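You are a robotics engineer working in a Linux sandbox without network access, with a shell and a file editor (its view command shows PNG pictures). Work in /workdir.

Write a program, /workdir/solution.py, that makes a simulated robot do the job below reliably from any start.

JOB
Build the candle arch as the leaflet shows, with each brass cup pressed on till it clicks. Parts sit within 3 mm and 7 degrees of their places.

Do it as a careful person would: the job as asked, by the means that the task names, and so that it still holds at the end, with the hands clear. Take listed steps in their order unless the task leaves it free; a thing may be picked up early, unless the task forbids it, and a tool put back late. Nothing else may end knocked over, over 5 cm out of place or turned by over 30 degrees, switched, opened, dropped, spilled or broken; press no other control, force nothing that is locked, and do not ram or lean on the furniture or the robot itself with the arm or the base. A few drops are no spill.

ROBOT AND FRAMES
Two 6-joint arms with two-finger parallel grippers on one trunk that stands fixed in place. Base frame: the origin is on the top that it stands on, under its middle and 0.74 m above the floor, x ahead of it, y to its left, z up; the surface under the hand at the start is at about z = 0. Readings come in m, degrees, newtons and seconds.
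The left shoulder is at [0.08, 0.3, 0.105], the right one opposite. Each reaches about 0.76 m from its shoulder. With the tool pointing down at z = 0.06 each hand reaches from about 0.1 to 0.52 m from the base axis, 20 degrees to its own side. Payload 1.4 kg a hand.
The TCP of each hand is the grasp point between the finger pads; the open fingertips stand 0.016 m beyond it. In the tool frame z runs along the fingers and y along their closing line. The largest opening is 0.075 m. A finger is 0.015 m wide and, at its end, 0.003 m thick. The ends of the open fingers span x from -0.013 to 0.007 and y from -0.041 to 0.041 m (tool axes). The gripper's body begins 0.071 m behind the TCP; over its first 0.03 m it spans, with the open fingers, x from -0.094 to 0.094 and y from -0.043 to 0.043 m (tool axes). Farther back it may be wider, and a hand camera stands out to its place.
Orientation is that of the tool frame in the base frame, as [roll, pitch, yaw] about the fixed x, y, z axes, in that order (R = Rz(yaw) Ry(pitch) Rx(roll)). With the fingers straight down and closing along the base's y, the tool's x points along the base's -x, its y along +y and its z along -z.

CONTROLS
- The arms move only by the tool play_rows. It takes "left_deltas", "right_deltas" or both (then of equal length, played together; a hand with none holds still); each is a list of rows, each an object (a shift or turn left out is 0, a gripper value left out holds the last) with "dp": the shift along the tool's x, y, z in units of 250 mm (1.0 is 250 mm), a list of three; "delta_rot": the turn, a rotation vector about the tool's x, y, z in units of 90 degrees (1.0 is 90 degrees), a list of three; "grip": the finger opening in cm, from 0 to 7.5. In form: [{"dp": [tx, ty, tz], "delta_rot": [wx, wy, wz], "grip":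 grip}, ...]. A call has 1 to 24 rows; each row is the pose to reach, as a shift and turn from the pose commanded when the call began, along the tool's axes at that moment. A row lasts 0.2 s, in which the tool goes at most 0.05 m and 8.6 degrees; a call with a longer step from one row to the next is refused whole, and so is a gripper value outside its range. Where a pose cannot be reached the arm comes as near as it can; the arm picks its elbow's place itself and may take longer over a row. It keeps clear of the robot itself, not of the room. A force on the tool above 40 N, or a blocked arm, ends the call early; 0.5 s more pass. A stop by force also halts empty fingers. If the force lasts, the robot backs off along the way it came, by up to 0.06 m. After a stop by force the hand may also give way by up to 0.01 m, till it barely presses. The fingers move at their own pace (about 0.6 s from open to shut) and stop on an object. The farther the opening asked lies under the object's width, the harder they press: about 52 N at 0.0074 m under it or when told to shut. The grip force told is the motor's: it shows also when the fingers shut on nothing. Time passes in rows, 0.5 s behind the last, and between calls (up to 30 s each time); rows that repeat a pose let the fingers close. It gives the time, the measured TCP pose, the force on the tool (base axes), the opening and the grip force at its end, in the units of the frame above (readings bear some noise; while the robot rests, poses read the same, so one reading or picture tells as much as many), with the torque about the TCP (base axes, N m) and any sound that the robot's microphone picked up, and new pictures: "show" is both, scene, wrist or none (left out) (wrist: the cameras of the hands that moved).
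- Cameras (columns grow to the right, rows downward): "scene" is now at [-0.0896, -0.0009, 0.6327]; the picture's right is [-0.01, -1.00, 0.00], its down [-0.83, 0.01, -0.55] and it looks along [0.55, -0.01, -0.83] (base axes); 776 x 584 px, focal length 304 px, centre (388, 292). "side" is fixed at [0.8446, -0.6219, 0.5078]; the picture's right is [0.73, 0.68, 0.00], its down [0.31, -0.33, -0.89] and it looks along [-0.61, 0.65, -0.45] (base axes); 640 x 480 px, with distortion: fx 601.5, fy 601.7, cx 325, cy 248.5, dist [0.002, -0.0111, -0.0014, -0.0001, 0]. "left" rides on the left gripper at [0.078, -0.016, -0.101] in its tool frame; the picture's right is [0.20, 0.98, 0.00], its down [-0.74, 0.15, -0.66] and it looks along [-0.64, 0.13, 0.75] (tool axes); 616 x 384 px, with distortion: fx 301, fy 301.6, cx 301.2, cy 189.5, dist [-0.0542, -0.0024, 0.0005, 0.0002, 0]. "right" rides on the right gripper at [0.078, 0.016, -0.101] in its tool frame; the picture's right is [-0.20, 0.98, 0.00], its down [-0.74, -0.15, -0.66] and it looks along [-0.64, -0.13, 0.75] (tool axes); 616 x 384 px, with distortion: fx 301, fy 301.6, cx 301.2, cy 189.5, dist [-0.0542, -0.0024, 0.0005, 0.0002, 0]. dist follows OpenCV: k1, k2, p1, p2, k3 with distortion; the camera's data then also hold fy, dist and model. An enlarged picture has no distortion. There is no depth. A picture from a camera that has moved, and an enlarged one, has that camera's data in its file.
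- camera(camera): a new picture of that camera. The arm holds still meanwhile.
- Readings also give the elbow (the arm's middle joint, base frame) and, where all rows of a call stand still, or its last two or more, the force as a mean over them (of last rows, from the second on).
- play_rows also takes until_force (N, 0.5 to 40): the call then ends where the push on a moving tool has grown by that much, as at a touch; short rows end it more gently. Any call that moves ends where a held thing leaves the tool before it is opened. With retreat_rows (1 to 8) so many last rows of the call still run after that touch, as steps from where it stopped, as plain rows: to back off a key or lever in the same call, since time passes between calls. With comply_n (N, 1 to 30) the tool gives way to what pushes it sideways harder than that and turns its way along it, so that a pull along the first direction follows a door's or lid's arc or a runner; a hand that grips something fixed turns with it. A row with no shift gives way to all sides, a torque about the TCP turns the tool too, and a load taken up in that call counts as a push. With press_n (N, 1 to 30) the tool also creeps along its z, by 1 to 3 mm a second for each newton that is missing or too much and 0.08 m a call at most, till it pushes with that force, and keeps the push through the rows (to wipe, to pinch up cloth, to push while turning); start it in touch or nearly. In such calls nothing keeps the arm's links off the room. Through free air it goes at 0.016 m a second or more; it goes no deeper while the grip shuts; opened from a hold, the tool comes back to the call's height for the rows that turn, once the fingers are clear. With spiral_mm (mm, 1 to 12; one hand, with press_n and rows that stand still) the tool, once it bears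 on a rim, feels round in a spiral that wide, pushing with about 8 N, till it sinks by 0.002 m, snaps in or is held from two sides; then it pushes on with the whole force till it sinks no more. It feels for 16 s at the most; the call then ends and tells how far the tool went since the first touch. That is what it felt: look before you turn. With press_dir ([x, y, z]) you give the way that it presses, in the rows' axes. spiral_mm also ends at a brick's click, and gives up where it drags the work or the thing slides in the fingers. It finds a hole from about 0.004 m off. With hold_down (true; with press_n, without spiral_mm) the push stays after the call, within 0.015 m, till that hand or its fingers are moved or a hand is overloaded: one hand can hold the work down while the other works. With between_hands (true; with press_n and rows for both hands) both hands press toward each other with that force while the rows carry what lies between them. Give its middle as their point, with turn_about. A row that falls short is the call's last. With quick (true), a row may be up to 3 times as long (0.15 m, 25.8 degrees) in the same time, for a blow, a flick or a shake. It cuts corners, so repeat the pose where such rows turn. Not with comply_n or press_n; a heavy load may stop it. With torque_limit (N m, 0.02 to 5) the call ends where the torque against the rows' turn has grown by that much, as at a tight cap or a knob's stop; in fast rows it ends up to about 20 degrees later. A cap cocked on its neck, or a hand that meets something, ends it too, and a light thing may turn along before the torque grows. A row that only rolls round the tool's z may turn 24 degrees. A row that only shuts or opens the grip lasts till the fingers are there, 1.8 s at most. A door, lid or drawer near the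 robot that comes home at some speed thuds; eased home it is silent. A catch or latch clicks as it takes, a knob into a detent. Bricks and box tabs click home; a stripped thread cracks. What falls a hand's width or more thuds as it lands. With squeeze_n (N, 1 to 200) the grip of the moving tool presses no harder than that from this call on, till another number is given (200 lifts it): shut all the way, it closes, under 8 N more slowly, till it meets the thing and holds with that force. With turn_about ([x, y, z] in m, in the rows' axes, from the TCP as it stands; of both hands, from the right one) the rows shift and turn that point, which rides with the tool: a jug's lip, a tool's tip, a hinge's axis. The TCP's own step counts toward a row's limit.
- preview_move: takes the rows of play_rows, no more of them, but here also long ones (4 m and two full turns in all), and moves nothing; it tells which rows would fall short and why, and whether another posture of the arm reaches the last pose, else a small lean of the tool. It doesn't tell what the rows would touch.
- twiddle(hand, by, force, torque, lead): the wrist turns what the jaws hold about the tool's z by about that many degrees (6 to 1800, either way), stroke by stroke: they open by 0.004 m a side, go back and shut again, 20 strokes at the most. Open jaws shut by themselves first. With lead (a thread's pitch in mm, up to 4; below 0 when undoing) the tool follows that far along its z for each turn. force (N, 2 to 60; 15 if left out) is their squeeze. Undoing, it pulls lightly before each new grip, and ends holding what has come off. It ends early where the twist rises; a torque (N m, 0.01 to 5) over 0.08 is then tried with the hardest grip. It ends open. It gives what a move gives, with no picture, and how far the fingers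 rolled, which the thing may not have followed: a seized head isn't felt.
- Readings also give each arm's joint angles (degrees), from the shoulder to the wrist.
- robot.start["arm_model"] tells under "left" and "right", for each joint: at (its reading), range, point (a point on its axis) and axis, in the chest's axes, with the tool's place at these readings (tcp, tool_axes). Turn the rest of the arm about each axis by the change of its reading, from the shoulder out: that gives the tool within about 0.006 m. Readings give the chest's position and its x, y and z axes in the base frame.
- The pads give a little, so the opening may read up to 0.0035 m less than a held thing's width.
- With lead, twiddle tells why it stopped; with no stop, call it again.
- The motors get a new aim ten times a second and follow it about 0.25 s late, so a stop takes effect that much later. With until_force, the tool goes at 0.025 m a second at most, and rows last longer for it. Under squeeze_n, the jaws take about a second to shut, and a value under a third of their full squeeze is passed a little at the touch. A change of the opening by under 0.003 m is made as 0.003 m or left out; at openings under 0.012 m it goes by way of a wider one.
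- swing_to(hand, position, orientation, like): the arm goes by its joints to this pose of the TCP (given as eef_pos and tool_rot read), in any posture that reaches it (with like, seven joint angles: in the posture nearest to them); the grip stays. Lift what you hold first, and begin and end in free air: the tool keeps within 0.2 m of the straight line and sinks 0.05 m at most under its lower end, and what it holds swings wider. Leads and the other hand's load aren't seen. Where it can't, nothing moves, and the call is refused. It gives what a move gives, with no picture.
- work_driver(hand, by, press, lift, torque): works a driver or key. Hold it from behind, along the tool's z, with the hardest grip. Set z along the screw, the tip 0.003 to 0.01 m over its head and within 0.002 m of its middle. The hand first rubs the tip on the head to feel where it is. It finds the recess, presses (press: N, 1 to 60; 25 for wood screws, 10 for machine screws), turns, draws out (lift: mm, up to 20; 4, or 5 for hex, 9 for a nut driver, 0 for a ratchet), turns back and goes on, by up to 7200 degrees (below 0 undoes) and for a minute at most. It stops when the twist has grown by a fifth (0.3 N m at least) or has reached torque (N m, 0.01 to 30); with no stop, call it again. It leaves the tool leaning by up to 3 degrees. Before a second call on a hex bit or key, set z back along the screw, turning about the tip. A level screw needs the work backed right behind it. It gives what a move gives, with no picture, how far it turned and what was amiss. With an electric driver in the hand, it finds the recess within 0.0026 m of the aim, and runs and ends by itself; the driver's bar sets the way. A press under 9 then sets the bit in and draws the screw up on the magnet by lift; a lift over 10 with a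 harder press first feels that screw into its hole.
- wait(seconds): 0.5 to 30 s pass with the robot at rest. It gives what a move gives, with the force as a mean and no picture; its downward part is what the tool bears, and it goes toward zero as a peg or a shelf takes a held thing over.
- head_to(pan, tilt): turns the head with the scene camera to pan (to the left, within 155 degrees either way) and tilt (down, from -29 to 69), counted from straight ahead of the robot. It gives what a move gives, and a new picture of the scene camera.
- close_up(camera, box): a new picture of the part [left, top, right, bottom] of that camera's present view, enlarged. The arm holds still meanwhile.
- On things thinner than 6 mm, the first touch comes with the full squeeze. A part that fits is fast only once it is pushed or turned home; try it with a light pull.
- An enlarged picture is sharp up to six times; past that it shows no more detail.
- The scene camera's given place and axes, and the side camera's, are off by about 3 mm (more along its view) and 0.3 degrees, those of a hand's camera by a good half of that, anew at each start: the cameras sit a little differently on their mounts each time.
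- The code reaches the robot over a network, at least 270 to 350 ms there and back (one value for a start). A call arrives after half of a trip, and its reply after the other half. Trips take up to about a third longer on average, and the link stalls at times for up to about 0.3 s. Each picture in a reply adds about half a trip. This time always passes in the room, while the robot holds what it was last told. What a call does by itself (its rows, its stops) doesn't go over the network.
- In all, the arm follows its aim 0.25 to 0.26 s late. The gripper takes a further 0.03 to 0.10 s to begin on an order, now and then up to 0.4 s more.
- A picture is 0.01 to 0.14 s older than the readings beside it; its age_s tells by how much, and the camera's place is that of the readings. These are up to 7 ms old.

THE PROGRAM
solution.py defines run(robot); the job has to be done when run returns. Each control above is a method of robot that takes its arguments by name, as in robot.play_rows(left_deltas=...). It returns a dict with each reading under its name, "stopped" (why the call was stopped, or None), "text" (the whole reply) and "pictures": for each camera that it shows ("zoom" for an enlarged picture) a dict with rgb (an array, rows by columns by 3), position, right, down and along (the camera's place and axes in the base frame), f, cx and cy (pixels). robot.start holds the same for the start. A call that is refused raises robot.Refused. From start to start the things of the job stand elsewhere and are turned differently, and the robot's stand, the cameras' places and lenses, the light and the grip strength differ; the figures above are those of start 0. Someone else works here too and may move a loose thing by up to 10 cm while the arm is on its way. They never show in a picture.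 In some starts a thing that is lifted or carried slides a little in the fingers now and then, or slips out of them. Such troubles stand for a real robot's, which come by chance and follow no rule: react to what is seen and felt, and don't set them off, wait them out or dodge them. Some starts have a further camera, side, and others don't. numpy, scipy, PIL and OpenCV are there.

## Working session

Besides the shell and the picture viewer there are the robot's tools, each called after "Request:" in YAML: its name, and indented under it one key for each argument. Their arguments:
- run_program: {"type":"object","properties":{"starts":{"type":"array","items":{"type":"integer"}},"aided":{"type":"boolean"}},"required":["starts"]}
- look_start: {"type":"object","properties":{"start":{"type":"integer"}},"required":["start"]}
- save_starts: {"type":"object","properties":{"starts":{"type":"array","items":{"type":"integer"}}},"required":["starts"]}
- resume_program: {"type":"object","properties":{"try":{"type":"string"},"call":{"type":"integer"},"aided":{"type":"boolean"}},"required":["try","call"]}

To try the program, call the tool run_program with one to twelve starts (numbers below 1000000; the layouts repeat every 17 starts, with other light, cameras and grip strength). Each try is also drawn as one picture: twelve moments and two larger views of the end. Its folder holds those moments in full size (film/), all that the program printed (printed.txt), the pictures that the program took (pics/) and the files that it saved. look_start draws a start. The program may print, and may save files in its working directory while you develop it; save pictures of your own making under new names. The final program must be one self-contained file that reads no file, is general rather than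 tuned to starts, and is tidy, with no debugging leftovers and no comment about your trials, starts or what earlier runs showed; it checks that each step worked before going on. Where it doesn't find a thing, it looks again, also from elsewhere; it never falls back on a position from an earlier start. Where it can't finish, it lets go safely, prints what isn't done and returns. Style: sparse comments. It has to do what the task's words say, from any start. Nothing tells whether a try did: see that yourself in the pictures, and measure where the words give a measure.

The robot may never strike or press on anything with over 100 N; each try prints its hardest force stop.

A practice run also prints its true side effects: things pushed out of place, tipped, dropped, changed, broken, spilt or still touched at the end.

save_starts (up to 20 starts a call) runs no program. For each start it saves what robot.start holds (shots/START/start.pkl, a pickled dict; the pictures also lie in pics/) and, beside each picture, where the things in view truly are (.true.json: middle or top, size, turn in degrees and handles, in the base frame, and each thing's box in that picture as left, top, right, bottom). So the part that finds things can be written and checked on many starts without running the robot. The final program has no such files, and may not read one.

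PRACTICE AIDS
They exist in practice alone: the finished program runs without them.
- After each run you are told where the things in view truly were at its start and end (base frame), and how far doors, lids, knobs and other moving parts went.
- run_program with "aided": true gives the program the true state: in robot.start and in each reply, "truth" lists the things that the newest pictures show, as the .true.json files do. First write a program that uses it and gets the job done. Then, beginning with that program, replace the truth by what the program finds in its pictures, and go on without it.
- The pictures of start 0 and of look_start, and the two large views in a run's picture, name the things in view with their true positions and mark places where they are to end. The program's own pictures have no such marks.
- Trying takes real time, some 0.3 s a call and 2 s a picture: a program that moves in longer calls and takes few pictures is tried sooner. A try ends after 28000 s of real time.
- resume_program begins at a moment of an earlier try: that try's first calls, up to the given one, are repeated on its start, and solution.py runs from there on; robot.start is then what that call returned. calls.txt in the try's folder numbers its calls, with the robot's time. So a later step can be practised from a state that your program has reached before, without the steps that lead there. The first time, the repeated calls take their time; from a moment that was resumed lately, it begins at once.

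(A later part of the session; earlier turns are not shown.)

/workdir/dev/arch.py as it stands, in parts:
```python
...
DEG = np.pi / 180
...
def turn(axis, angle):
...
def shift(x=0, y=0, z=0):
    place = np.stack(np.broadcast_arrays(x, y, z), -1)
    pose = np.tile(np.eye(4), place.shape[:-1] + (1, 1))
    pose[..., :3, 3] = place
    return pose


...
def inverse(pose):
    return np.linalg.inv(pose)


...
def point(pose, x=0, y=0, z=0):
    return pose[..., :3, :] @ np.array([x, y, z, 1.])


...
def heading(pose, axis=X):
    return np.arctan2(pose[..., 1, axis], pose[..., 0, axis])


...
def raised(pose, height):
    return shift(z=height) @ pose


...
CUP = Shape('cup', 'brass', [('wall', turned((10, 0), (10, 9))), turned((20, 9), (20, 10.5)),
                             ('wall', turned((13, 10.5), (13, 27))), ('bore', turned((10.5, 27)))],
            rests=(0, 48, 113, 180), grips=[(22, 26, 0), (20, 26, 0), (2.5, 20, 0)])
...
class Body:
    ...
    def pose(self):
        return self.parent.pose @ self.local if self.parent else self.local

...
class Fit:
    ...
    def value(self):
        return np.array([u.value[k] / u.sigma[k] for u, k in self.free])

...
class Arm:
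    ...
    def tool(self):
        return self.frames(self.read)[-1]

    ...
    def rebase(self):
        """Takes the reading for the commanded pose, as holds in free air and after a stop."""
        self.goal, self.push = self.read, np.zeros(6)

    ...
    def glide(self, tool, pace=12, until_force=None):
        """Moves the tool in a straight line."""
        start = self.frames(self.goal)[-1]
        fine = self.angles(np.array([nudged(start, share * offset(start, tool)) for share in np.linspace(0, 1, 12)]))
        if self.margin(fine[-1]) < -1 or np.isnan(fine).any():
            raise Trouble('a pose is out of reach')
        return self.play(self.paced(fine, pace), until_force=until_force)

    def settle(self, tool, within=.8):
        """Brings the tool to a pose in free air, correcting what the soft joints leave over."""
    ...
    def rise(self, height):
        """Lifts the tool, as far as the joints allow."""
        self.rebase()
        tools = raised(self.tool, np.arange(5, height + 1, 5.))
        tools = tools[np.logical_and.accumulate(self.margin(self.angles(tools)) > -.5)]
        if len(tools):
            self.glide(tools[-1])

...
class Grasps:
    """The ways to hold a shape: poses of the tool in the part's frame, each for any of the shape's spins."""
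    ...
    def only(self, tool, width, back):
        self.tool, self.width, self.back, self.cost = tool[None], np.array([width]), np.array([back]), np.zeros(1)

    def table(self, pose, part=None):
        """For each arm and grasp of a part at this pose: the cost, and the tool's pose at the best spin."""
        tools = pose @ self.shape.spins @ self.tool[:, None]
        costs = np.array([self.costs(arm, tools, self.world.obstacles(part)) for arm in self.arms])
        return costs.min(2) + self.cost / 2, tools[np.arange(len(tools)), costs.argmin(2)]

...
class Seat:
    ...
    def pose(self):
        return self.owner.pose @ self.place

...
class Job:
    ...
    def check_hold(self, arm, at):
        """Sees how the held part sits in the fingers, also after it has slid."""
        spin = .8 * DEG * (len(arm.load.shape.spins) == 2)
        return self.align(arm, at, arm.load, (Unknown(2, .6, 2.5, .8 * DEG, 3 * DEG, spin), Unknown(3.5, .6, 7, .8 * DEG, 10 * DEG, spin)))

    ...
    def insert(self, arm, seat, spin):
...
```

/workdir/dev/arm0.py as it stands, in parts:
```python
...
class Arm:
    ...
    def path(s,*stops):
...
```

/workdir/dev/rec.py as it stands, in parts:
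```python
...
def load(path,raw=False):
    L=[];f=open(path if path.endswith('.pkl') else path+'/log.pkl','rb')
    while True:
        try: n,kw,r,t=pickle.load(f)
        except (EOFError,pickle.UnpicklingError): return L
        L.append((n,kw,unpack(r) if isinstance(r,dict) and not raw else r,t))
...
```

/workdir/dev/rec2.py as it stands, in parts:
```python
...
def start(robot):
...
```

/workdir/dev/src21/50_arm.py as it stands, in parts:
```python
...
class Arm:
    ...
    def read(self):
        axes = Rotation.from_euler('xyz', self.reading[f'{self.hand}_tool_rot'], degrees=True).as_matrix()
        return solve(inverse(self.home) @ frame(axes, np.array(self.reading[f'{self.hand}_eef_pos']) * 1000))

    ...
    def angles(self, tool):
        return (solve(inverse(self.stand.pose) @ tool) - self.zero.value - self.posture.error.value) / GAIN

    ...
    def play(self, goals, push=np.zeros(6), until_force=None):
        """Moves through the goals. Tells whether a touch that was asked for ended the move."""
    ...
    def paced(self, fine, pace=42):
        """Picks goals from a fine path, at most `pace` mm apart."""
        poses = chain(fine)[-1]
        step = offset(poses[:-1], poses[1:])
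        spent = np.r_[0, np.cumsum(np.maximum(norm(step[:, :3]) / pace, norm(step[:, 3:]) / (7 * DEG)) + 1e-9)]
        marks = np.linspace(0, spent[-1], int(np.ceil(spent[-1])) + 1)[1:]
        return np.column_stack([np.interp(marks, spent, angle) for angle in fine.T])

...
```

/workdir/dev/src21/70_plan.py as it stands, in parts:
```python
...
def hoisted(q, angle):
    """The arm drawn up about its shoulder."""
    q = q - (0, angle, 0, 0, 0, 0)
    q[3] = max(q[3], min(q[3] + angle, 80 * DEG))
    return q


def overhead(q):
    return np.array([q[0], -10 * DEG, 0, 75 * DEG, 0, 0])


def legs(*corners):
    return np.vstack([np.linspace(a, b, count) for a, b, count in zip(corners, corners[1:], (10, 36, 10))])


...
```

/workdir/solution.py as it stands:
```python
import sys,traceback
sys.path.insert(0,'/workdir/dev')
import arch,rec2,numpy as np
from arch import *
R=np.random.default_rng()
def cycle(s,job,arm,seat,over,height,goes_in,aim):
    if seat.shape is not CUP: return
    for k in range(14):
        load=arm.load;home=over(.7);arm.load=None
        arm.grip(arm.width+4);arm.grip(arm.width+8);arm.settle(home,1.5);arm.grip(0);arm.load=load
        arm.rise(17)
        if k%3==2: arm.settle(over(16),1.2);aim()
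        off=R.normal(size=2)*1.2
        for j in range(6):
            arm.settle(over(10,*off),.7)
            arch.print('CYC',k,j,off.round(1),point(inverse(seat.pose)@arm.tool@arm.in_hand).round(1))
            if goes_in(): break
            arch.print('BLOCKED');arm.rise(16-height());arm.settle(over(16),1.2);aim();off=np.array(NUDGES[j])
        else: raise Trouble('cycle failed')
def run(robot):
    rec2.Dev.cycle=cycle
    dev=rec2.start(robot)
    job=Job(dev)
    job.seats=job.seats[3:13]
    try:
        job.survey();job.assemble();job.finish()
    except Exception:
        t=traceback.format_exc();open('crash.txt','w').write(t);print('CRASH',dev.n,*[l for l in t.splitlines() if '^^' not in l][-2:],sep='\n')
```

```bash
cd /workdir; cat > dev/exp_hop.py <<'E'
import sys,traceback,pickle,builtins
sys.path.insert(0,'/workdir/dev')
import arch,rec2,tools,numpy as np
from arch import *
R=np.random.default_rng()
DUMP='/workdir/runs/022_start153/st/0208_align.pkl'
ORDER=(0,2,4)
N=60
def cols(r):
    T=r.get('truth',[]);return np.array([[*np.array(x['centre'])*1000,x['yaw']] for x in T if 'column' in x['name'] or 'foot' in x['name']])
def run(robot):
    dev=rec2.start(robot)
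    job,arm,*_=pickle.load(open(DUMP,'rb'))
    job.robot=dev
    for a in job.arms: a.robot=dev;a.reading=robot.start
    seats=[s for s in job.seats if s.shape is CUP]
    grasps=Grasps(job.world,job.arms,CUP);grasps.only(inverse(arm.in_hand),arm.width,arm.back)
    a=job.arms.index(arm);memo={};P=arch.print
    try:
        for k in range(N):
            i=ORDER[k%len(ORDER)];seat=seats[i]
            if i not in memo:
                c,tools_=grasps.table(seat.pose);spin=inverse(seat.pose)@tools_[a,0]@arm.in_hand
                spin=turn(Z,heading(spin))
            else: spin,arm.posture.error.value=memo[i][0],memo[i][1].copy()
            over=lambda h,x=0,y=0: seat.pose@shift(x,y,h)@spin@inverse(arm.in_hand)
            height=lambda: point(inverse(seat.pose)@arm.tool@arm.in_hand)[2]
            if k:
                top=135-point(seat.pose)[2]
                arm.rebase();arm.glide(raised(arm.tool,135-point(arm.tool@arm.in_hand)[2]),25);arm.glide(over(top),35)
            for j in range(4):
                if i not in memo or j:
                    arm.settle(over(16),1.2);job.check_hold(arm,point(seat.pose,z=27));memo[i]=spin,arm.posture.error.value.copy()
                arm.settle(over(10),.8)
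                before=cols(arm.reading);at=point(inverse(seat.pose)@arm.tool@arm.in_hand).round(1)
                arm.rebase();arm.glide(raised(arm.tool,2-height()),2,until_force=5)
                after=cols(arm.reading);h=height()
                d=after-before if after.shape==before.shape else np.zeros((1,4))
                P('HOP',k,i,j,at,round(h,1),arm.force,arm.reading.get('heard',''),abs(d[:,:3]).max().round(),d[:,3].round().tolist(),arm.reading['time'])
                if abs(d[:,:3]).max()>5:
                    builtins.print('JOLT at',k,i,j,at,round(h,1));builtins.print(d.round());arm.rise(30);return
                if h<4.5: break
                arm.rise(16-h)
        builtins.print('no jolt in',N)
    except Exception:
        t=traceback.format_exc();open('crash.txt','w').write(t);builtins.print('CRASH',dev.n,*[l for l in t.splitlines() if '^^' not in l][-3:],sep='\n')
E
cp dev/exp_hop.py solution.py
```

```text
(no output)
```

Request:
resume_program:
  try: "022_start153"
  call: 208
  aided: true

```text
start 153: the program ran to its end; ended at 899 s after 335 calls; force stops 0; side effects: arch cup0 is still touched; picture: runs/023_start153/film.png
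truly, at the start (base frame, m): candle arch foot middle [0.35, 0.021, 0.014], turned -85.0 degrees; short column middle [0.396, 0.473, 0.027], turned 143.0 degrees; medium column middle [0.328, 0.192, 0.029], turned 3.0 degrees; tall column middle [0.34, 0.345, 0.06], turned -90.0 degrees; medium column middle [0.367, 0.265, 0.047], turned 146.0 degrees; short column middle [0.239, 0.215, 0.027], turned 50.0 degrees; wooden heart middle [0.272, 0.425, 0.034], turned -90.0 degrees; wooden star middle [0.272, 0.345, 0.039], turned -90.0 degrees; wooden heart middle [0.272, 0.265, 0.034], turned -90.0 degrees; arch candle middle [0.422, -0.187, 0.052], turned -93.0 degrees; arch candle middle [0.419, -0.235, 0.052], turned -93.0 degrees; arch candle middle [0.417, -0.283, 0.052], turned -93.0 degrees; arch candle middle [0.414, -0.331, 0.052], turned -93.0 degrees; arch candle middle [0.412, -0.379, 0.052], turned -93.0 degrees; brass candle cup middle [0.279, -0.194, 0.022], turned -93.0 degrees; brass candle cup middle [0.16, -0.371, 0.014], turned -97.0 degrees
truly, at the end (base frame, m): candle arch foot middle [0.35, 0.021, 0.014], turned -85.0 degrees; short column middle [0.356, 0.142, 0.039], turned 70.0 degrees; medium column middle [0.374, -0.038, 0.06], turned -135.0 degrees; tall column middle [0.367, 0.022, 0.064], turned -145.0 degrees; medium column middle [0.362, 0.082, 0.051], turned 119.0 degrees; short column middle [0.377, -0.097, 0.039], turned 12.0 degrees; wooden heart middle [0.272, 0.425, 0.034], turned -90.0 degrees; wooden star middle [0.272, 0.345, 0.039], turned -90.0 degrees; wooden heart middle [0.272, 0.265, 0.034], turned -90.0 degrees; arch candle middle [0.422, -0.187, 0.052], turned -93.0 degrees; arch candle middle [0.419, -0.235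, 0.052], turned -93.0 degrees; arch candle middle [0.417, -0.283, 0.052], turned -93.0 degrees; arch candle middle [0.414, -0.331, 0.052], turned -93.0 degrees; arch candle middle [0.412, -0.379, 0.052], turned -93.0 degrees; brass candle cup middle [0.367, 0.023, 0.125], turned -69.0 degrees; brass candle cup middle [0.16, -0.371, 0.014], turned -97.0 degrees
no jolt in 60
```

```bash
cd /workdir; grep HOP runs/023_start153/dbg.txt | cut -c1-150 | head -70
```

```text
c6 HOP 0 0 0 [-0.1  0.8 10.3] 2.5 [ 0.  -0.6  0.4]  1.0 [0.0, 0.0, 0.0, 0.0, 0.0, 0.0] 447.6
c14 HOP 1 2 0 [-0.4  0.4  9.7] 1.6 [ 0.7 -1.5  0.2]  0.0 [0.0, 0.0, 0.0, 0.0, 0.0, 0.0] 457.2
c23 HOP 2 4 0 [ 0.5 -0.3 10.3] 1.9 [-0.3 -1.2  0.2]  1.0 [0.0, 0.0, 0.0, 1.0, 0.0, 0.0] 467.5
c29 HOP 3 0 0 [-0.6  0.1 10.3] 7.5 [ 1.4 -0.4 -0.2]  1.0 [0.0, -9.0, 0.0, 0.0, 0.0, 0.0] 476.2
c35 HOP 3 0 1 [ 0.4 -0.4  9.8] 3.6 [-0.4 -0.3  1.3]  1.0 [0.0, -10.0, 0.0, 0.0, 0.0, 0.0] 482.5
c39 HOP 4 2 0 [-0.2 -0.1  9.8] 2.1 [ 1.3 -0.3  1.6]  0.0 [0.0, 0.0, 0.0, 0.0, 0.0, 0.0] 488.4
c46 HOP 5 4 0 [0.2 0.1 9.9] 3.1 [-1.6  0.6 -0.9]  0.0 [0.0, 0.0, 0.0, 0.0, 0.0, 0.0] 496.9
c52 HOP 6 0 0 [ 0.1 -0.4  9.6] 3.5 [-0.5  0.7  0.6]  0.0 [0.0, 0.0, 0.0, 0.0, 0.0, 0.0] 505.4
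c59 HOP 7 2 0 [ 0.5 -0.8  9.4] 2.0 [ 1.3 -1.1  0.6]  0.0 [0.0, 0.0, 0.0, 0.0, 0.0, 0.0] 514.5
c66 HOP 8 4 0 [-0.1 -0.1 10.1] 3.3 [ 0.  -0.2  2.1]  0.0 [0.0, 0.0, 0.0, -2.0, 0.0, 0.0] 523.1
c71 HOP 9 0 0 [ 0.3  0.6 10. ] 1.9 [0.7 0.5 0.1]  1.0 [0.0, 0.0, 0.0, 0.0, 0.0, 0.0] 530.7
c76 HOP 10 2 0 [0.  0.4 9.6] 1.4 [-0.4  0.4  0.8]  1.0 [0.0, 0.0, 0.0, 0.0, 0.0, 0.0] 537.8
c83 HOP 11 4 0 [-0.6  0.   9.8] 3.3 [ 1.  -0.4  0.4]  1.0 [0.0, 0.0, 0.0, 0.0, 0.0, 0.0] 546.5
c87 HOP 12 0 0 [-0.1  0.1 10.2] 2.0 [-0.6 -0.3  0.5]  0.0 [0.0, 0.0, 0.0, 0.0, 0.0, 0.0] 553.1
c91 HOP 13 2 0 [-0.4  0.1  9.1] 3.9 [ 0.7 -0.2  1.3]  0.0 [0.0, 0.0, 0.0, 0.0, 0.0, 0.0] 559.1
c96 HOP 14 4 0 [-0.5 -0.3 10.3] 1.9 [-0.3  0.1  1. ]  1.0 [0.0, 0.0, 0.0, 0.0, 0.0, 0.0] 565.7
c100 HOP 15 0 0 [-0.  -0.2 10.6] 1.1 [0.3 0.  0.4]  1.0 [0.0, 0.0, 0.0, 0.0, 0.0, 0.0] 572.4
c105 HOP 16 2 0 [-0.1  0.   9.9] 2.4 [ 0.2 -0.2  0.5]  0.0 [0.0, 0.0, 0.0, 0.0, 0.0, 0.0] 579.8
c110 HOP 17 4 0 [-0.4 -0.3  8.9] 2.5 [ 1.5 -1.1  0.5]  1.0 [0.0, 0.0, 0.0, 0.0, 0.0, 0.0] 586.2
c115 HOP 18 0 0 [0.2 0.5 9.6] 1.1 [ 0.2 -0.9  0.6]  0.0 [0.0, 0.0, 0.0, 0.0, 0.0, 0.0] 593.8
c120 HOP 19 2 0 [-0.7  0.1  9. ] 1.8 [1.2 0.  0.5]  0.0 [0.0, 0.0, 0.0, 0.0, 0.0, 0.0] 601.0
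c124 HOP 20 4 0 [-0.4 -0.9  9.1] 2.8 [ 1.2 -0.8  0.7]  1.0 [0.0, 0.0, 0.0, 0.0, 0.0, 0.0] 606.5
c131 HOP 21 0 0 [ 0.9  0.1 10.4] 2.8 [0.3 0.2 0. ]  0.0 [0.0, 0.0, 0.0, 0.0, 0.0, 0.0] 616.2
c136 HOP 22 2 0 [0.6 0.2 9.5] 1.2 [0.5 0.  0.6]  1.0 [0.0, 0.0, 0.0, 0.0, -1.0, 0.0] 623.3
c140 HOP 23 4 0 [-0.3 -0.8  9.6] 3.4 [ 0.1 -0.3  0.2]  1.0 [0.0, 0.0, 0.0, 0.0, 0.0, 0.0] 628.9
c147 HOP 24 0 0 [ 0.7  0.9 11. ] 2.7 [-0.4 -0.1  0.7]  0.0 [0.0, 7.0, 0.0, 0.0, 0.0, 0.0] 638.6
c152 HOP 25 2 0 [-0.1  0.8  9.1] 2.1 [ 1.3 -0.3  0.3]  0.0 [0.0, 0.0, 0.0, 0.0, 0.0, 0.0] 645.6
c158 HOP 26 4 0 [0.3 0.1 9.6] 3.3 [ 1.  -1.  -0.4]  1.0 [0.0, 0.0, 0.0, 0.0, 0.0, 0.0] 653.1
c163 HOP 27 0 0 [-0.1 -0.1  9.7] 2.0 [ 0.2 -0.4  0.5]  0.0 [0.0, 0.0, 0.0, 0.0, 0.0, 0.0] 660.4
c170 HOP 28 2 0 [ 0.7  0.5 10.4] 1.4 [ 0.6  0.5 -0.3]  0.0 [0.0, 0.0, 0.0, 0.0, 0.0, 0.0] 669.8
c175 HOP 29 4 0 [-0.1  0.5 10.2] 3.7 [ 1.5 -0.4  0.7]  0.0 [0.0, 0.0, 0.0, 0.0, 0.0, 0.0] 676.6
c180 HOP 30 0 0 [-0.1  0.2  9.7] 2.4 [0.1 0.3 1.2]  0.0 [0.0, 0.0, 0.0, 0.0, 0.0, 0.0] 684.0
c186 HOP 31 2 0 [ 0.4  0.3 10.9] 1.7 [-0.5  0.8 -0.1]  0.0 [0.0, 0.0, 0.0, 0.0, 0.0, 0.0] 692.1
c190 HOP 32 4 0 [-0.6 -0.6 11.1] 1.4 [ 0.1 -1.8  1.1]  1.0 [0.0, 0.0, 0.0, 0.0, 0.0, 0.0] 698.0
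c195 HOP 33 0 0 [-0.4 -0.1  9.8] 2.7 [-0.8  0.  -0.3]  0.0 [0.0, 0.0, 0.0, 0.0, 0.0, 0.0] 705.4
c199 HOP 34 2 0 [ 0.1 -0.1  9.4] 2.0 [-1.5  1.7 -1.2]  1.0 [0.0, 0.0, 0.0, 0.0, 0.0, 0.0] 711.4
c204 HOP 35 4 0 [ 0.2 -0.1 10.1] 1.4 [ 1.3 -0.8  1.5]  1.0 [0.0, 0.0, 0.0, 0.0, 0.0, 0.0] 718.4
c211 HOP 36 0 0 [0.6 0.6 9.8] 1.3 [-0.9  0.9 -0.1]  1.0 [0.0, 0.0, 0.0, 0.0, 0.0, 0.0] 727.9
c216 HOP 37 2 0 [-0.2  0.1  8.9] 3.8 [-0.4 -0.6  0.5]  0.0 [0.0, 0.0, 0.0, 0.0, 0.0, 0.0] 735.1
c221 HOP 38 4 0 [-0.3  0.3 10.1] 2.6 [ 0.9 -0.4  0.8]  0.0 [0.0, 0.0, 0.0, 0.0, 0.0, 0.0] 741.7
c226 HOP 39 0 0 [-0.5  0.3  9.2] 1.6 [ 1.7 -0.4  0.7]  1.0 [0.0, 0.0, 0.0, 0.0, 0.0, 0.0] 749.2
c231 HOP 40 2 0 [0.5 0.5 9.7] 2.7 [ 0.5 -0.4  1.2]  0.0 [0.0, 0.0, 0.0, 0.0, 0.0, 0.0] 756.1
c236 HOP 41 4 0 [-0.5  0.  10. ] 2.9 [ 0.6 -0.2  0.6]  1.0 [0.0, 0.0, 0.0, 0.0, 0.0, 0.0] 762.5
c240 HOP 42 0 0 [-0.4  0.4  9.7] 1.4 [0.2 0.4 0.7]  1.0 [0.0, 0.0, 0.0, 0.0, 0.0, 0.0] 769.0
c244 HOP 43 2 0 [0.  0.4 9.8] 2.1 [1.5 0.  1.1]  0.0 [0.0, 0.0, 0.0, 0.0, 0.0, 0.0] 775.3
c249 HOP 44 4 0 [ 0.3 -0.6  9.1] 4.0 [ 0.4 -0.9  0.7]  0.0 [0.0, 0.0, 0.0, 0.0, 0.0, 0.0] 781.8
c256 HOP 45 0 0 [-1.  -0.5  9. ] 2.6 [-0.1 -0.1 -0.3]  0.0 [0.0, 0.0, 0.0, 0.0, 0.0, 0.0] 791.2
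c262 HOP 46 2 0 [-0.6  0.2  9.8] 1.3 [-0.7  0.3 -0.1]  0.0 [0.0, 0.0, 0.0, 0.0, 0.0, 0.0] 799.1
c267 HOP 47 4 0 [ 0.5  0.3 10.4] 1.3 [ 2.2 -1.9  0.6]  0.0 [0.0, 0.0, 0.0, 0.0, 0.0, 0.0] 805.9
c273 HOP 48 0 0 [0.2 0.2 9.8] 2.7 [-0.1 -0.2  0.9]  0.0 [0.0, 0.0, 0.0, 0.0, 0.0, 0.0] 814.4
c279 HOP 49 2 0 [0.4 0.6 9.9] 2.4 [ 1.1 -0.8 -0.2]  0.0 [0.0, 0.0, 0.0, 0.0, 0.0, 0.0] 822.5
c283 HOP 50 4 0 [0.4 0.1 9.2] 4.2 [-0.1  0.   0.6]  0.0 [0.0, 0.0, 0.0, 0.0, 0.0, 0.0] 827.9
c288 HOP 51 0 0 [-0.4  0.2  9.3] 1.7 [ 0.5 -0.4  0.2]  0.0 [0.0, 0.0, 0.0, 0.0, 0.0, 0.0] 835.3
c293 HOP 52 2 0 [0.4 0.2 9. ] 2.2 [ 0.1  0.4 -0.6]  1.0 [0.0, 0.0, 0.0, 0.0, 0.0, 0.0] 842.2
c300 HOP 53 4 0 [ 0.1  0.5 10.9] 2.0 [ 1.3 -1.   1. ]  1.0 [0.0, 0.0, 0.0, 0.0, 0.0, 0.0] 850.8
c306 HOP 54 0 0 [-0.2 -0.1  9.8] 2.2 [0.7 0.8 0.7]  0.0 [0.0, 0.0, 0.0, 0.0, 0.0, 0.0] 859.5
c312 HOP 55 2 0 [-0.3 -0.3  9. ] 1.5 [ 0.2 -0.7  0.7]  1.0 [0.0, 0.0, 0.0, 0.0, 0.0, 0.0] 867.5
c317 HOP 56 4 0 [-0.4  0.2 10.7] 3.2 [ 0.6 -1.4  0.2]  0.0 [0.0, 0.0, 0.0, 0.0, 0.0, 0.0] 874.3
c323 HOP 57 0 0 [0.3 0.2 9.7] 1.4 [-0.4 -0.1  0.1]  1.0 [0.0, 1.0, 0.0, 0.0, 0.0, 0.0] 882.9
c330 HOP 58 2 0 [ 0.7 -0.6 10.5] 1.8 [-0.4  0.7  1.3]  0.0 [0.0, 0.0, 0.0, 0.0, 0.0, 0.0] 892.4
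c335 HOP 59 4 0 [ 0.1 -0.1  9.5] 2.9 [ 1.1 -0.9  0.7]  0.0 [0.0, 0.0, 0.0, 0.0, 0.0, 0.0] 899.0
```

```bash
cd /workdir; ls runs/01[4-8]_* ; ls dev/exp_* ; for r in 014_start102 015_start102 016_start102 017_start102; do echo == $r; wc -l runs/$r/printed.txt runs/$r/dbg.txt 2>/dev/null; done
```

```text
runs/014_start102:
calls.txt
film
film.png
pics
printed.txt
solution.py

runs/015_start102:
calls.txt
dbg.txt
film
film.png
pics
printed.txt
solution.py

runs/016_start102:
calls.txt
dbg.txt
film
film.png
pics
printed.txt
solution.py

runs/017_start102:
calls.txt
dbg.txt
film
film.png
pics
printed.txt
solution.py

runs/018_start0:
calls.txt
film
film.png
pics
printed.txt
probe.pkl
solution.py
dev/exp_cycle.py
dev/exp_hop.py
== 014_start102
  23 runs/014_start102/printed.txt
  23 total
== 015_start102
   2 runs/015_start102/printed.txt
  50 runs/015_start102/dbg.txt
  52 total
== 016_start102
   1 runs/016_start102/printed.txt
  61 runs/016_start102/dbg.txt
  62 total
== 017_start102
   0 runs/017_start102/printed.txt
  25 runs/017_start102/dbg.txt
  25 total
```

```bash
cd /workdir; cat runs/015_start102/solution.py | head -70; cut -c1-190 runs/015_start102/dbg.txt | tail -14; cat runs/015_start102/printed.txt | cut -c1-400; echo; cut -c1-190 runs/016_start102/dbg.txt | tail -8; cat runs/016_start102/printed.txt | cut -c1-400; cut -c1-190 runs/017_start102/dbg.txt | tail -4; cut -c1-250 runs/014_start102/printed.txt | tail -12
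```

```text
import sys
sys.path.insert(0,'/workdir/dev')
import rec,numpy as np
from arch import *
np.set_printoptions(suppress=True,linewidth=200,precision=1,legacy='1.25')
def state(r): return [(t['name'][:4],*np.round(np.array(t['centre'])*1000).astype(int).tolist(),t['yaw'],t['tilt']) for t in r.get('truth',[]) if 'column' in t['name'] or 'foot' in t['name']]
def run(robot):
    L=rec.load('/workdir/runs/013_start102',raw=True)
    class F:pass
    R=F();R.start=L[0][2]
    arm=Arm(R,'left',1);arm.robot=robot;arm.reading=robot.start;arm.rebase();arm.opening=0
    T=arm.tool;rng=np.random.default_rng(1);last=state(robot.camera(camera='scene'));f=open('dbg.txt','w',buffering=1)
    for i in range(50):
        d=rng.uniform(-1.5,1.5,2)
        arm.settle(shift(*d)@T,.7);a=point(arm.tool)-point(T)
        arm.glide(raised(arm.tool,-15),pace=2.5,until_force=7)
        r=arm.reading;b=point(arm.tool)-point(T)
        arm.rebase();arm.glide(raised(arm.tool,-b[2]))
        s=state(robot.camera(camera='scene'))
        ch=[y for x,y in zip(last,s) if max(abs(np.array(x[1:])-y[1:]))>1.5];last=s
        print(i,a,b,r.get('heard',''),(r['stopped'] or '')[11:70] if 'asked' not in (r['stopped'] or '') else 'touch',ch,file=f)
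        if r.get('heard')=='snap': break
36 [ 1.3 -0.1  0.8] [  1.8  -0.7 -11.9]   []
37 [ 0.4 -1.6  0.2] [  1.4  -2.2 -11.5]  touch []
38 [ 0.3  1.7 -0.1] [-0.1  1.  -4.9]  touch [('shor', 356, 142, 39, 51.0, 0)]
39 [1.6 1.2 1.1] [  2.4   0.3 -11.4]   [('shor', 357, 142, 39, 45.0, 0)]
40 [ 0.5 -0.8  1.3] [ 3.7 -3.3 -5.5]  row 6 (left hand): the force on the tool passed its limit a [('shor', 356, 141, 39, 57.0, 0)]
41 [ 0.9 -0.2  0.2] [ 5.4 -3.4 -9.8]   [('shor', 355, 143, 40, 53.0, 4)]
42 [ 0.8 -1.7 -0.4] [  6.9  -6.2 -10.7]   [('shor', 355, 142, 39, 54.0, 1)]
43 [ 1.1 -1.1 -0.1] [ 6.9 -4.3 -9.9]   [('shor', 355, 142, 39, 58.0, 3)]
44 [ 0.2 -1.2 -0.2] [  7.   -4.8 -10.6]   [('shor', 355, 142, 39, 56.0, 3)]
45 [ 0.6 -0.6 -0.2] [  6.5  -4.4 -10.1]   [('shor', 355, 143, 39, 58.0, 4)]
46 [-0.1 -1.3  1. ] [ 4.8 -3.6 -9.9]   [('cand', 346, 19, 14, -83.0, 0), ('medi', 370, -38, 51, 53.0, 0), ('tall', 363, 21, 64, -143.0, 0), ('medi', 356, 81, 51, 121.0, 0), ('shor', 344, 132
47 [-0.3 -0.3  0.1] [  4.7  -2.5 -10. ]   [('shor', 343, 130, 41, 10.0, 13)]
48 [-0.3  1.2 -0.3] [  6.3   1.9 -12.2]  row 7 (left hand): the force on the tool passed its limit a [('cand', 308, 55, 14, -69.0, 0), ('shor', 458, -62, 11, -10.0, 90), ('medi', 345, 5, 51,
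49 [0.1 0.3 0. ] [ -1.4  -0.7 -14.9]   [('shor', 441, -59, 11, -10.0, 90)]
  !! None stopped in row 6 (left hand): the force on the tool passed its limit at 40 N (the readings are from after the stop); the commanded pose is now the measured one
  !! None stopped in row 7 (left hand): the force on the tool passed its limit at 40 N (the readings are from after the stop); the commanded pose is now the measured one

52 [0.8 1.2 0.5] [ 0.2  2.8 -7. ]   [(356, 144, 77, 5)] [('cand', 322, -3, 14, -92.0, 0), ('shor', 342, -138, 39, -20.0, 1), ('medi', 241, -126, 11, -136.0, 90), ('medi', 347, 41, 51, 145.0,
53 [-1.3 -1.4 -0.1] [-2.4 -2.8 -5.8]   [(354, 140, 78, 5)] [('cand', 314, -3, 14, -96.0, 0), ('shor', 323, -138, 39, -24.0, 0), ('medi', 205, -138, 11, 35.0, 90), ('medi', 341, 37, 51, 141.0
54 [0.5 1.3 0.3] [ 1.1  1.2 -7. ]   [(357, 143, 77, 5)] [('cand', 308, -3, 14, -98.0, 0), ('shor', 313, -139, 39, -15.0, 1), ('medi', 337, 35, 51, 138.0, 0)]
55 [-0.9 -0.8  0.6] [-1.6 -0.3 -7.7]   [(355, 142, 76, 4)] [('cand', 288, 0, 14, -108.0, 0), ('shor', 269, -136, 39, -26.0, 0), ('medi', 179, -155, 11, -146.0, 90), ('medi', 322, 32, 51, 129
56 [ 0.1  0.  -0.1] [ 0.2 -0.6 -6.8]   [(356, 141, 78, 5)] [('shor', 266, -138, 39, -37.0, 0)]
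57 [1.2 0.8 0.7] [ 0.8  1.2 -6.1]   [(357, 143, 78, 5)] [('cand', 280, 0, 15, -117.0, 1), ('shor', 236, -138, 40, -35.0, 2), ('medi', 319, 26, 52, 119.0, 1)]
58 [ 0.5 -1.2 -0.6] [ 0.  -0.8 -6.8]   [(356, 141, 77, 5)] [('cand', 276, 3, 14, -121.0, 0), ('shor', 219, -136, 39, -39.0, 1), ('medi', 316, 24, 51, 105.0, 0)]
59 [ 1.3  0.5 -0.5] [ 0.6  1.3 -8. ]   [(356, 142, 76, 5)] [('cand', 272, 5, 14, -120.0, 0), ('shor', 216, -136, 39, -13.0, 0), ('medi', 311, 25, 51, 116.0, 0)]
  !! thud stopped in row 5 (left hand): the force on the tool changed by as much as was asked; the commanded pose now lies on the row's line, as far along as the tool got
21 [-1.5 -2.9  0.2] 3.3 [(356, 139, 82, 0)] [(357, 141, 73, 0)] None  []
22 [-2.8  1.   0.7] 2.9 [(355, 143, 82, 0)] [(357, 141, 73, 0)] None  []
23 [ 2.3 -2.4 -1. ] 3.3 [(360, 139, 81, 0)] [(357, 141, 73, 0)] None  []
24 [ 1.3 -2.5  0.5] 2.8 [(360, 138, 84, 0)] [] None  []
Traceback (most recent call last):
  File "solution.py", line 14, in run
    show(robot.camera(camera='left'))
    ~~~~^^^^^^^^^^^^^^^^^^^^^^^^^^^^^
  File "solution.py", line 6, in show
    print(round(r['time'],1),np.array(r['left_eef_pos'])*1000,r['left_wrist_force'],r.get('heard'),(r['stopped'] or '')[:70])
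                ~^^^^^^^^
KeyError: 'time'
```

```bash
cd /workdir; python3 - <<'E'
s=open('dev/exp_hop.py').read()
s=s.replace("N=60","N=45\nWAIT=25")
s=s.replace("            over=lambda h,x=0,y=0: seat.pose@shift(x,y,h)@spin@inverse(arm.in_hand)","            extra=turn(Z,R.uniform(-15,15)*DEG)\n            over=lambda h,x=0,y=0: seat.pose@shift(x,y,h)@spin@extra@inverse(arm.in_hand)")
s=s.replace("arm.glide(over(top),35)","\n                if WAIT:\n                    q=arm.goal.copy();away=overhead([50*DEG]);arm.play(arm.paced(legs(q,hoisted(q,13*DEG),away,away)));dev.wait(seconds=WAIT);q=arm.angles(over(top));arm.play(arm.paced(legs(away,away,hoisted(q,13*DEG),q)))\n                else: arm.glide(over(top),35)")
s=s.replace("arm.glide(raised(arm.tool,2-height()),2,until_force=5)","arm.glide(raised(arm.tool,-1-height()),2,until_force=5)")
open('dev/exp_hop.py','w').write(s)
E
sed -n 20,50p dev/exp_hop.py; cp dev/exp_hop.py solution.py
```

```text
    try:
        for k in range(N):
            i=ORDER[k%len(ORDER)];seat=seats[i]
            if i not in memo:
                c,tools_=grasps.table(seat.pose);spin=inverse(seat.pose)@tools_[a,0]@arm.in_hand
                spin=turn(Z,heading(spin))
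            else: spin,arm.posture.error.value=memo[i][0],memo[i][1].copy()
            extra=turn(Z,R.uniform(-15,15)*DEG)
            over=lambda h,x=0,y=0: seat.pose@shift(x,y,h)@spin@extra@inverse(arm.in_hand)
            height=lambda: point(inverse(seat.pose)@arm.tool@arm.in_hand)[2]
            if k:
                top=135-point(seat.pose)[2]
                arm.rebase();arm.glide(raised(arm.tool,135-point(arm.tool@arm.in_hand)[2]),25);
                if WAIT:
                    q=arm.goal.copy();away=overhead([50*DEG]);arm.play(arm.paced(legs(q,hoisted(q,13*DEG),away,away)));dev.wait(seconds=WAIT);q=arm.angles(over(top));arm.play(arm.paced(legs(away,away,hoisted(q,13*DEG),q)))
                else: arm.glide(over(top),35)
            for j in range(4):
                if i not in memo or j:
                    arm.settle(over(16),1.2);job.check_hold(arm,point(seat.pose,z=27));memo[i]=spin,arm.posture.error.value.copy()
                arm.settle(over(10),.8)
                before=cols(arm.reading);at=point(inverse(seat.pose)@arm.tool@arm.in_hand).round(1)
                arm.rebase();arm.glide(raised(arm.tool,-1-height()),2,until_force=5)
                after=cols(arm.reading);h=height()
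                d=after-before if after.shape==before.shape else np.zeros((1,4))
                P('HOP',k,i,j,at,round(h,1),arm.force,arm.reading.get('heard',''),abs(d[:,:3]).max().round(),d[:,3].round().tolist(),arm.reading['time'])
                if abs(d[:,:3]).max()>5:
                    builtins.print('JOLT at',k,i,j,at,round(h,1));builtins.print(d.round());arm.rise(30);return
                if h<4.5: break
                arm.rise(16-h)
        builtins.print('no jolt in',N)
    except Exception:
```

Request:
resume_program:
  try: "022_start153"
  call: 208
  aided: true

```text
start 153: the program ran to its end; ended at 2217 s after 333 calls; force stops 0; side effects: arch cup0 is still touched; picture: runs/024_start153/film.png
truly, at the start (base frame, m): candle arch foot middle [0.35, 0.021, 0.014], turned -85.0 degrees; short column middle [0.396, 0.473, 0.027], turned 143.0 degrees; medium column middle [0.328, 0.192, 0.029], turned 3.0 degrees; tall column middle [0.34, 0.345, 0.06], turned -90.0 degrees; medium column middle [0.367, 0.265, 0.047], turned 146.0 degrees; short column middle [0.239, 0.215, 0.027], turned 50.0 degrees; wooden heart middle [0.272, 0.425, 0.034], turned -90.0 degrees; wooden star middle [0.272, 0.345, 0.039], turned -90.0 degrees; wooden heart middle [0.272, 0.265, 0.034], turned -90.0 degrees; arch candle middle [0.422, -0.187, 0.052], turned -93.0 degrees; arch candle middle [0.419, -0.235, 0.052], turned -93.0 degrees; arch candle middle [0.417, -0.283, 0.052], turned -93.0 degrees; arch candle middle [0.414, -0.331, 0.052], turned -93.0 degrees; arch candle middle [0.412, -0.379, 0.052], turned -93.0 degrees; brass candle cup middle [0.279, -0.194, 0.022], turned -93.0 degrees; brass candle cup middle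 [0.16, -0.371, 0.014], turned -97.0 degrees
truly, at the end (base frame, m): candle arch foot middle [0.35, 0.021, 0.014], turned -85.0 degrees; short column middle [0.356, 0.142, 0.039], turned 69.0 degrees; medium column middle [0.373, -0.038, 0.06], turned -135.0 degrees; tall column middle [0.367, 0.023, 0.064], turned -141.0 degrees; medium column middle [0.362, 0.082, 0.051], turned 121.0 degrees; short column middle [0.377, -0.097, 0.039], turned 12.0 degrees; wooden heart middle [0.272, 0.425, 0.034], turned -90.0 degrees; wooden star middle [0.272, 0.345, 0.039], turned -90.0 degrees; wooden heart middle [0.272, 0.265, 0.034], turned -90.0 degrees; arch candle middle [0.422, -0.187, 0.052], turned -93.0 degrees; arch candle middle [0.419, -0.235, 0.052], turned -93.0 degrees; arch candle middle [0.417, -0.283, 0.052], turned -93.0 degrees; arch candle middle [0.414, -0.331, 0.052], turned -93.0 degrees; arch candle middle [0.412, -0.379, 0.052], turned -93.0 degrees; brass candle cup middle [0.366, 0.023, 0.123], turned -65.0 degrees; brass candle cup middle [0.16, -0.371, 0.014], turned -97.0 degrees
no jolt in 45
```

```bash
cd /workdir; grep HOP runs/024_start153/dbg.txt | cut -c1-150 | head -70
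```

```text
c5 HOP 0 0 0 [-0.2  0.5  9.8] 0.4 [0.4 0.1 0.7]  1.0 [0.0, 0.0, 0.0, 0.0, 0.0, 0.0] 446.5
c16 HOP 1 2 0 [ 0.1  0.  10.2] 0.8 [-0.8  0.4  1.4]  1.0 [0.0, 0.0, 0.0, 0.0, 0.0, 0.0] 490.2
c25 HOP 2 4 0 [ 0.6  0.3 10.3] 1.0 [-0.4  0.3  1. ]  1.0 [0.0, 0.0, 0.0, 0.0, 0.0, 0.0] 531.1
c33 HOP 3 0 0 [ 0.6  0.2 10.4] 1.2 [-1.6  0.7  0.3]  1.0 [0.0, -3.0, 0.0, 0.0, 0.0, 0.0] 572.4
c41 HOP 4 2 0 [ 0.5  0.  10.1] 1.4 [0.7 0.5 3. ]  0.0 [0.0, 0.0, 0.0, 0.0, 0.0, 0.0] 613.6
c48 HOP 5 4 0 [-0.6 -0.2  9.8] 0.8 [ 0.3 -1.1  2.3]  0.0 [0.0, 0.0, 0.0, 0.0, 0.0, 0.0] 653.1
c55 HOP 6 0 0 [ 0.2  0.7 10.3] 0.9 [-0.2 -0.4  4. ]  0.0 [0.0, 0.0, 0.0, 0.0, 0.0, 0.0] 692.7
c62 HOP 7 2 0 [0.6 0.  9.1] 1.1 [-1.2  1.   0.3]  0.0 [0.0, 0.0, 0.0, 0.0, 0.0, 0.0] 732.5
c70 HOP 8 4 0 [ 0.6 -0.1 10.6] 1.2 [ 1.9 -0.8  1.9]  0.0 [0.0, 0.0, 0.0, 0.0, 0.0, 0.0] 773.5
c76 HOP 9 0 0 [ 0.4 -0.2  9.7] 1.2 [-1.4  0.2  0.8]  0.0 [0.0, -9.0, 0.0, 0.0, 0.0, 0.0] 812.5
c82 HOP 10 2 0 [ 0.2 -0.2 10.5] 1.3 [1.1 0.6 1.8]  0.0 [0.0, 0.0, 0.0, 0.0, 0.0, 0.0] 851.0
c89 HOP 11 4 0 [0.9 0.1 9.9] 1.1 [-1.9  0.5 -0.8]  1.0 [0.0, 0.0, 0.0, 0.0, 0.0, 0.0] 890.6
c97 HOP 12 0 0 [-0.2 -0.8  8.9] 1.3 [-0.1  0.5  2.9]  0.0 [0.0, 0.0, 0.0, 0.0, 0.0, 0.0] 931.5
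c103 HOP 13 2 0 [ 0.6 -0.3  9.6] 1.6 [-0.3  0.3  0.4]  0.0 [0.0, 0.0, 0.0, 0.0, 1.0, 0.0] 969.7
c110 HOP 14 4 0 [ 0.7  0.2 10. ] 1.3 [-0.4  0.   0.7]  1.0 [0.0, 0.0, 0.0, 0.0, 0.0, 0.0] 1009.0
c118 HOP 15 0 0 [ 0.3  0.2 10.7] 1.3 [-0.1 -0.5  2.3]  0.0 [0.0, -1.0, 0.0, 0.0, 0.0, 0.0] 1050.2
c127 HOP 16 2 0 [-0.9  0.4 10. ] 1.4 [-0.5 -0.1  1.5]  0.0 [0.0, 0.0, 0.0, 0.0, -1.0, 0.0] 1092.0
c133 HOP 17 4 0 [ 0.3  0.4 10.6] 1.2 [-0.3  0.1  2.1]  0.0 [0.0, 0.0, 0.0, 0.0, 0.0, 0.0] 1130.4
c140 HOP 18 0 0 [0.4 0.4 8.9] 1.6 [-0.3  0.5  2.6]  0.0 [0.0, -6.0, 0.0, 0.0, 0.0, 0.0] 1170.1
c149 HOP 19 2 0 [-0.8  0.1 10.4] 1.6 [-0.4  0.9  1.9]  0.0 [0.0, 0.0, 0.0, 0.0, 2.0, 0.0] 1212.0
c158 HOP 20 4 0 [-0.1  0.1 10.2] 0.8 [0.2 0.  3.9]  0.0 [0.0, 0.0, 0.0, -4.0, 0.0, 0.0] 1254.4
c165 HOP 21 0 0 [-0.5 -0.4  9.4] 1.2 [-0.3  0.6  2.2]  1.0 [0.0, 5.0, 0.0, 0.0, 0.0, 0.0] 1294.7
c173 HOP 22 2 0 [ 0.5  0.2 11.2] 1.7 [ 1.  -1.   1.9]  0.0 [0.0, 0.0, 0.0, 0.0, 0.0, 0.0] 1335.8
c179 HOP 23 4 0 [-0.3 -0.1  8.9] 0.8 [0.4 0.7 6. ]  0.0 [0.0, 0.0, 0.0, 3.0, 0.0, 0.0] 1373.8
c186 HOP 24 0 0 [ 0.2  0.1 10.9] 1.4 [-1.2 -0.1  1.8]  0.0 [0.0, 0.0, 0.0, 0.0, 0.0, 0.0] 1413.8
c195 HOP 25 2 0 [ 0.4  0.3 10.8] 1.4 [-1.9  1.7 -0.3]  0.0 [0.0, 0.0, 0.0, 0.0, 0.0, 0.0] 1455.7
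c201 HOP 26 4 0 [ 0.3  0.3 10.1] 1.6 [-0.7 -0.1 -0.7]  0.0 [0.0, 0.0, 0.0, 0.0, 0.0, 0.0] 1494.5
c209 HOP 27 0 0 [ 0.5  0.4 10.6] 1.6 [0.4 0.2 1.8]  0.0 [0.0, 0.0, 0.0, 0.0, 0.0, 0.0] 1535.3
c217 HOP 28 2 0 [ 0.2  0.8 10.9] 1.5 [-1.4  0.5  0.7]  0.0 [0.0, 0.0, 0.0, 0.0, 0.0, 0.0] 1576.0
c223 HOP 29 4 0 [-0.8 -0.1  9.6] 1.1 [ 1.6 -1.   2.9]  1.0 [0.0, 0.0, 0.0, -1.0, 0.0, 0.0] 1614.6
c230 HOP 30 0 0 [-0.6 -0.   9.4] 1.6 [0.3 0.7 2.7]  0.0 [0.0, 0.0, 0.0, 0.0, 0.0, 0.0] 1655.3
c239 HOP 31 2 0 [ 0.8  0.7 10.6] 1.5 [-1.3  1.6  0.2]  0.0 [0.0, 0.0, 0.0, 0.0, 1.0, 0.0] 1697.2
c245 HOP 32 4 0 [-0.1 -0.4  9.2] 1.2 [-0.1 -0.2  1.7]  1.0 [0.0, 0.0, 0.0, 3.0, 0.0, 0.0] 1735.8
c253 HOP 33 0 0 [-0.1  0.2  9.4] 1.4 [0.  1.1 2.1]  1.0 [0.0, 0.0, 0.0, 0.0, 0.0, 0.0] 1776.9
c261 HOP 34 2 0 [-0.4 -0.1  8.8] 1.3 [ 0.6 -0.1  1.7]  0.0 [0.0, 0.0, 0.0, 0.0, 0.0, 0.0] 1817.5
c270 HOP 35 4 0 [-1.1 -1.6  7.8] 1.1 [ 1.9 -0.6  1.9]  0.0 [0.0, 0.0, 0.0, 0.0, 0.0, 0.0] 1858.8
c277 HOP 36 0 0 [-0.3 -0.3  9.6] 1.1 [-0.5  0.7  4.4]  1.0 [0.0, -2.0, 0.0, 0.0, 0.0, 0.0] 1898.5
c284 HOP 37 2 0 [ 0.3 -0.2  8.9] 1.5 [-2.   0.9 -0.1]  0.0 [0.0, 0.0, 0.0, 0.0, 0.0, 0.0] 1938.0
c290 HOP 38 4 0 [0.6 0.1 9.2] 1.0 [ 0.4 -1.3  4.4]  0.0 [0.0, 0.0, 0.0, 0.0, 0.0, 0.0] 1976.1
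c296 HOP 39 0 0 [ 0.2 -0.5  9.3] 1.1 [-0.5  1.1  3.6]  1.0 [0.0, 1.0, 0.0, 0.0, 0.0, 0.0] 2015.0
c303 HOP 40 2 0 [-0.4 -0.4  9.9] 1.7 [-0.5  1.4  0.6]  0.0 [0.0, 0.0, 0.0, 0.0, 1.0, 0.0] 2055.6
c310 HOP 41 4 0 [ 0.3 -0.2  8.9] 0.9 [ 0.5 -1.3  4.2]  0.0 [0.0, 0.0, 0.0, 0.0, 0.0, 0.0] 2094.7
c317 HOP 42 0 0 [-0.1  0.3  9.5] 1.5 [0.4 0.6 2.3]  0.0 [0.0, 0.0, 0.0, 0.0, 0.0, 0.0] 2135.2
c325 HOP 43 2 0 [0.4 0.6 9.6] 1.6 [-0.5  1.1 -0.8]  0.0 [0.0, 0.0, 0.0, 0.0, 0.0, 0.0] 2176.6
c333 HOP 44 4 0 [-0.2 -0.2  9.5] 1.0 [0.5 0.1 3.7]  0.0 [0.0, 0.0, 0.0, 0.0, 0.0, 0.0] 2217.1
```

```bash
cd /workdir
cat > solution.py <<'E'
def run(robot):
    r=robot.start
    print(r['time'],r.get('heard'))
    for x in r.get('truth',[]):
        if 'column' in x['name'] or 'foot' in x['name'] or 'cup' in x['name']: print(x['name'],x['centre'],x['yaw'],x['tilt'])
E
cat runs/014_start102/solution.py; head -12 runs/014_start102/printed.txt | cut -c1-200; tail -3 runs/014_start102/calls.txt; sed -n 217,221p runs/013_start102/calls.txt; diff <(head -208 runs/023_start153/calls.txt) <(head -208 runs/022_start153/calls.txt) | head
```

```text
import sys
sys.path.insert(0,'/workdir/dev')
import rec,numpy as np
np.set_printoptions(suppress=True,linewidth=200,precision=1,legacy='1.25')
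def show(r):
    print(round(r['time'],1),np.array(r['left_eef_pos'])*1000,r['left_wrist_force'],r.get('heard'),(r['stopped'] or '')[:70])
    print('   ',' '.join(f"{t['name'][:4]}{np.round(np.array(t['centre'])*1000).astype(int).tolist()}/{t['tilt']}" for t in r.get('truth',[]) if 'column' in t['name'] or 'foot' in t['name']))
def run(robot):
    L=rec.load('/workdir/runs/013_start102',raw=True)
    n,k,r,t=L[220]
    print(np.array([row['dp'] for row in k['left_deltas']])*250)
    show(robot.start)
    show(robot.play_rows(**k,show='scene'))
    show(robot.camera(camera='left'))
[[ 1.3  0.3  1.9]
 [ 2.5  0.2  3.9]
 [ 3.7  0.2  5.8]
 [ 4.9  0.2  7.7]
 [ 6.1  0.1  9.6]
 [ 7.3  0.1 11.6]
 [ 8.6  0.  13.5]]
440.1 [350.2 144.5 101.1] [0.3, -0.2, 1.3] None 
    cand[351, 20, 14]/0 shor[378, -98, 39]/0 medi[373, -38, 51]/0 tall[367, 22, 64]/0 medi[362, 82, 51]/0 shor[357, 141, 39]/0
442.4 [352.1 143.2  91.9] [0.0, 0.9, 0.3] None stopped in row 7 (left hand): the force on the tool changed by as much
    cand[351, 20, 14]/0 shor[378, -98, 39]/0 medi[373, -38, 51]/0 tall[367, 22, 64]/0 medi[362, 82, 51]/0 shor[357, 141, 39]/0
Traceback (most recent call last):
219 440.1 s play_rows
220 442.4 s play_rows
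221 442.9 s camera
217 437.7 s play_rows
218 438.0 s camera
219 440.1 s play_rows
220 442.3 s play_rows
221 444.2 s play_rows
```

Request:
resume_program:
  try: "022_start153"
  call: 212
  aided: true

```text
start 153: the program ran to its end; ended at 446 s after 0 calls; force stops 0; side effects: arch cup0 is still touched; picture: runs/025_start153/film.png
truly, at the start (base frame, m): candle arch foot middle [0.35, 0.021, 0.014], turned -85.0 degrees; short column middle [0.396, 0.473, 0.027], turned 143.0 degrees; medium column middle [0.328, 0.192, 0.029], turned 3.0 degrees; tall column middle [0.34, 0.345, 0.06], turned -90.0 degrees; medium column middle [0.367, 0.265, 0.047], turned 146.0 degrees; short column middle [0.239, 0.215, 0.027], turned 50.0 degrees; wooden heart middle [0.272, 0.425, 0.034], turned -90.0 degrees; wooden star middle [0.272, 0.345, 0.039], turned -90.0 degrees; wooden heart middle [0.272, 0.265, 0.034], turned -90.0 degrees; arch candle middle [0.422, -0.187, 0.052], turned -93.0 degrees; arch candle middle [0.419, -0.235, 0.052], turned -93.0 degrees; arch candle middle [0.417, -0.283, 0.052], turned -93.0 degrees; arch candle middle [0.414, -0.331, 0.052], turned -93.0 degrees; arch candle middle [0.412, -0.379, 0.052], turned -93.0 degrees; brass candle cup middle [0.279, -0.194, 0.022], turned -93.0 degrees; brass candle cup middle [0.16, -0.371, 0.014], turned -97.0 degrees
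truly, at the end (base frame, m): candle arch foot middle [0.362, 0.022, 0.014], turned -82.0 degrees; short column middle [0.361, 0.142, 0.04], turned 112.0 degrees; medium column middle [0.359, -0.062, 0.04], turned 125.0 degrees; tall column middle [0.07, 0.074, 0.039], turned -114.0 degrees; medium column middle [0.247, 0.024, 0.142], turned 92.0 degrees; short column middle [0.398, -0.094, 0.045], turned 48.0 degrees; wooden heart middle [0.272, 0.425, 0.034], turned -90.0 degrees; wooden star middle [0.272, 0.345, 0.039], turned -90.0 degrees; wooden heart middle [0.272, 0.265, 0.034], turned -90.0 degrees; arch candle middle [0.422, -0.187, 0.052], turned -93.0 degrees; arch candle middle [0.419, -0.235, 0.052], turned -93.0 degrees; arch candle middle [0.417, -0.283, 0.052], turned -93.0 degrees; arch candle middle [0.414, -0.331, 0.052], turned -93.0 degrees; arch candle middle [0.412, -0.379, 0.052], turned -93.0 degrees; brass candle cup middle [0.359, 0.141, 0.076], turned -58.0 degrees; brass candle cup middle [0.16, -0.371, 0.014], turned -97.0 degrees
446.0 thud
candle arch foot [0.359, 0.022, 0.014] -83.0 0
short column [0.361, 0.142, 0.04] 109.0 3
medium column [0.349, -0.061, 0.043] -149.0 97
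tall column [0.115, 0.06, 0.037] -171.0 118
medium column [0.346, 0.071, 0.104] 137.0 45
short column [0.39, -0.095, 0.039] 45.0 2
brass candle cup [0.359, 0.142, 0.076] -58.0 7
brass candle cup [0.16, -0.371, 0.014] -97.0 0
```

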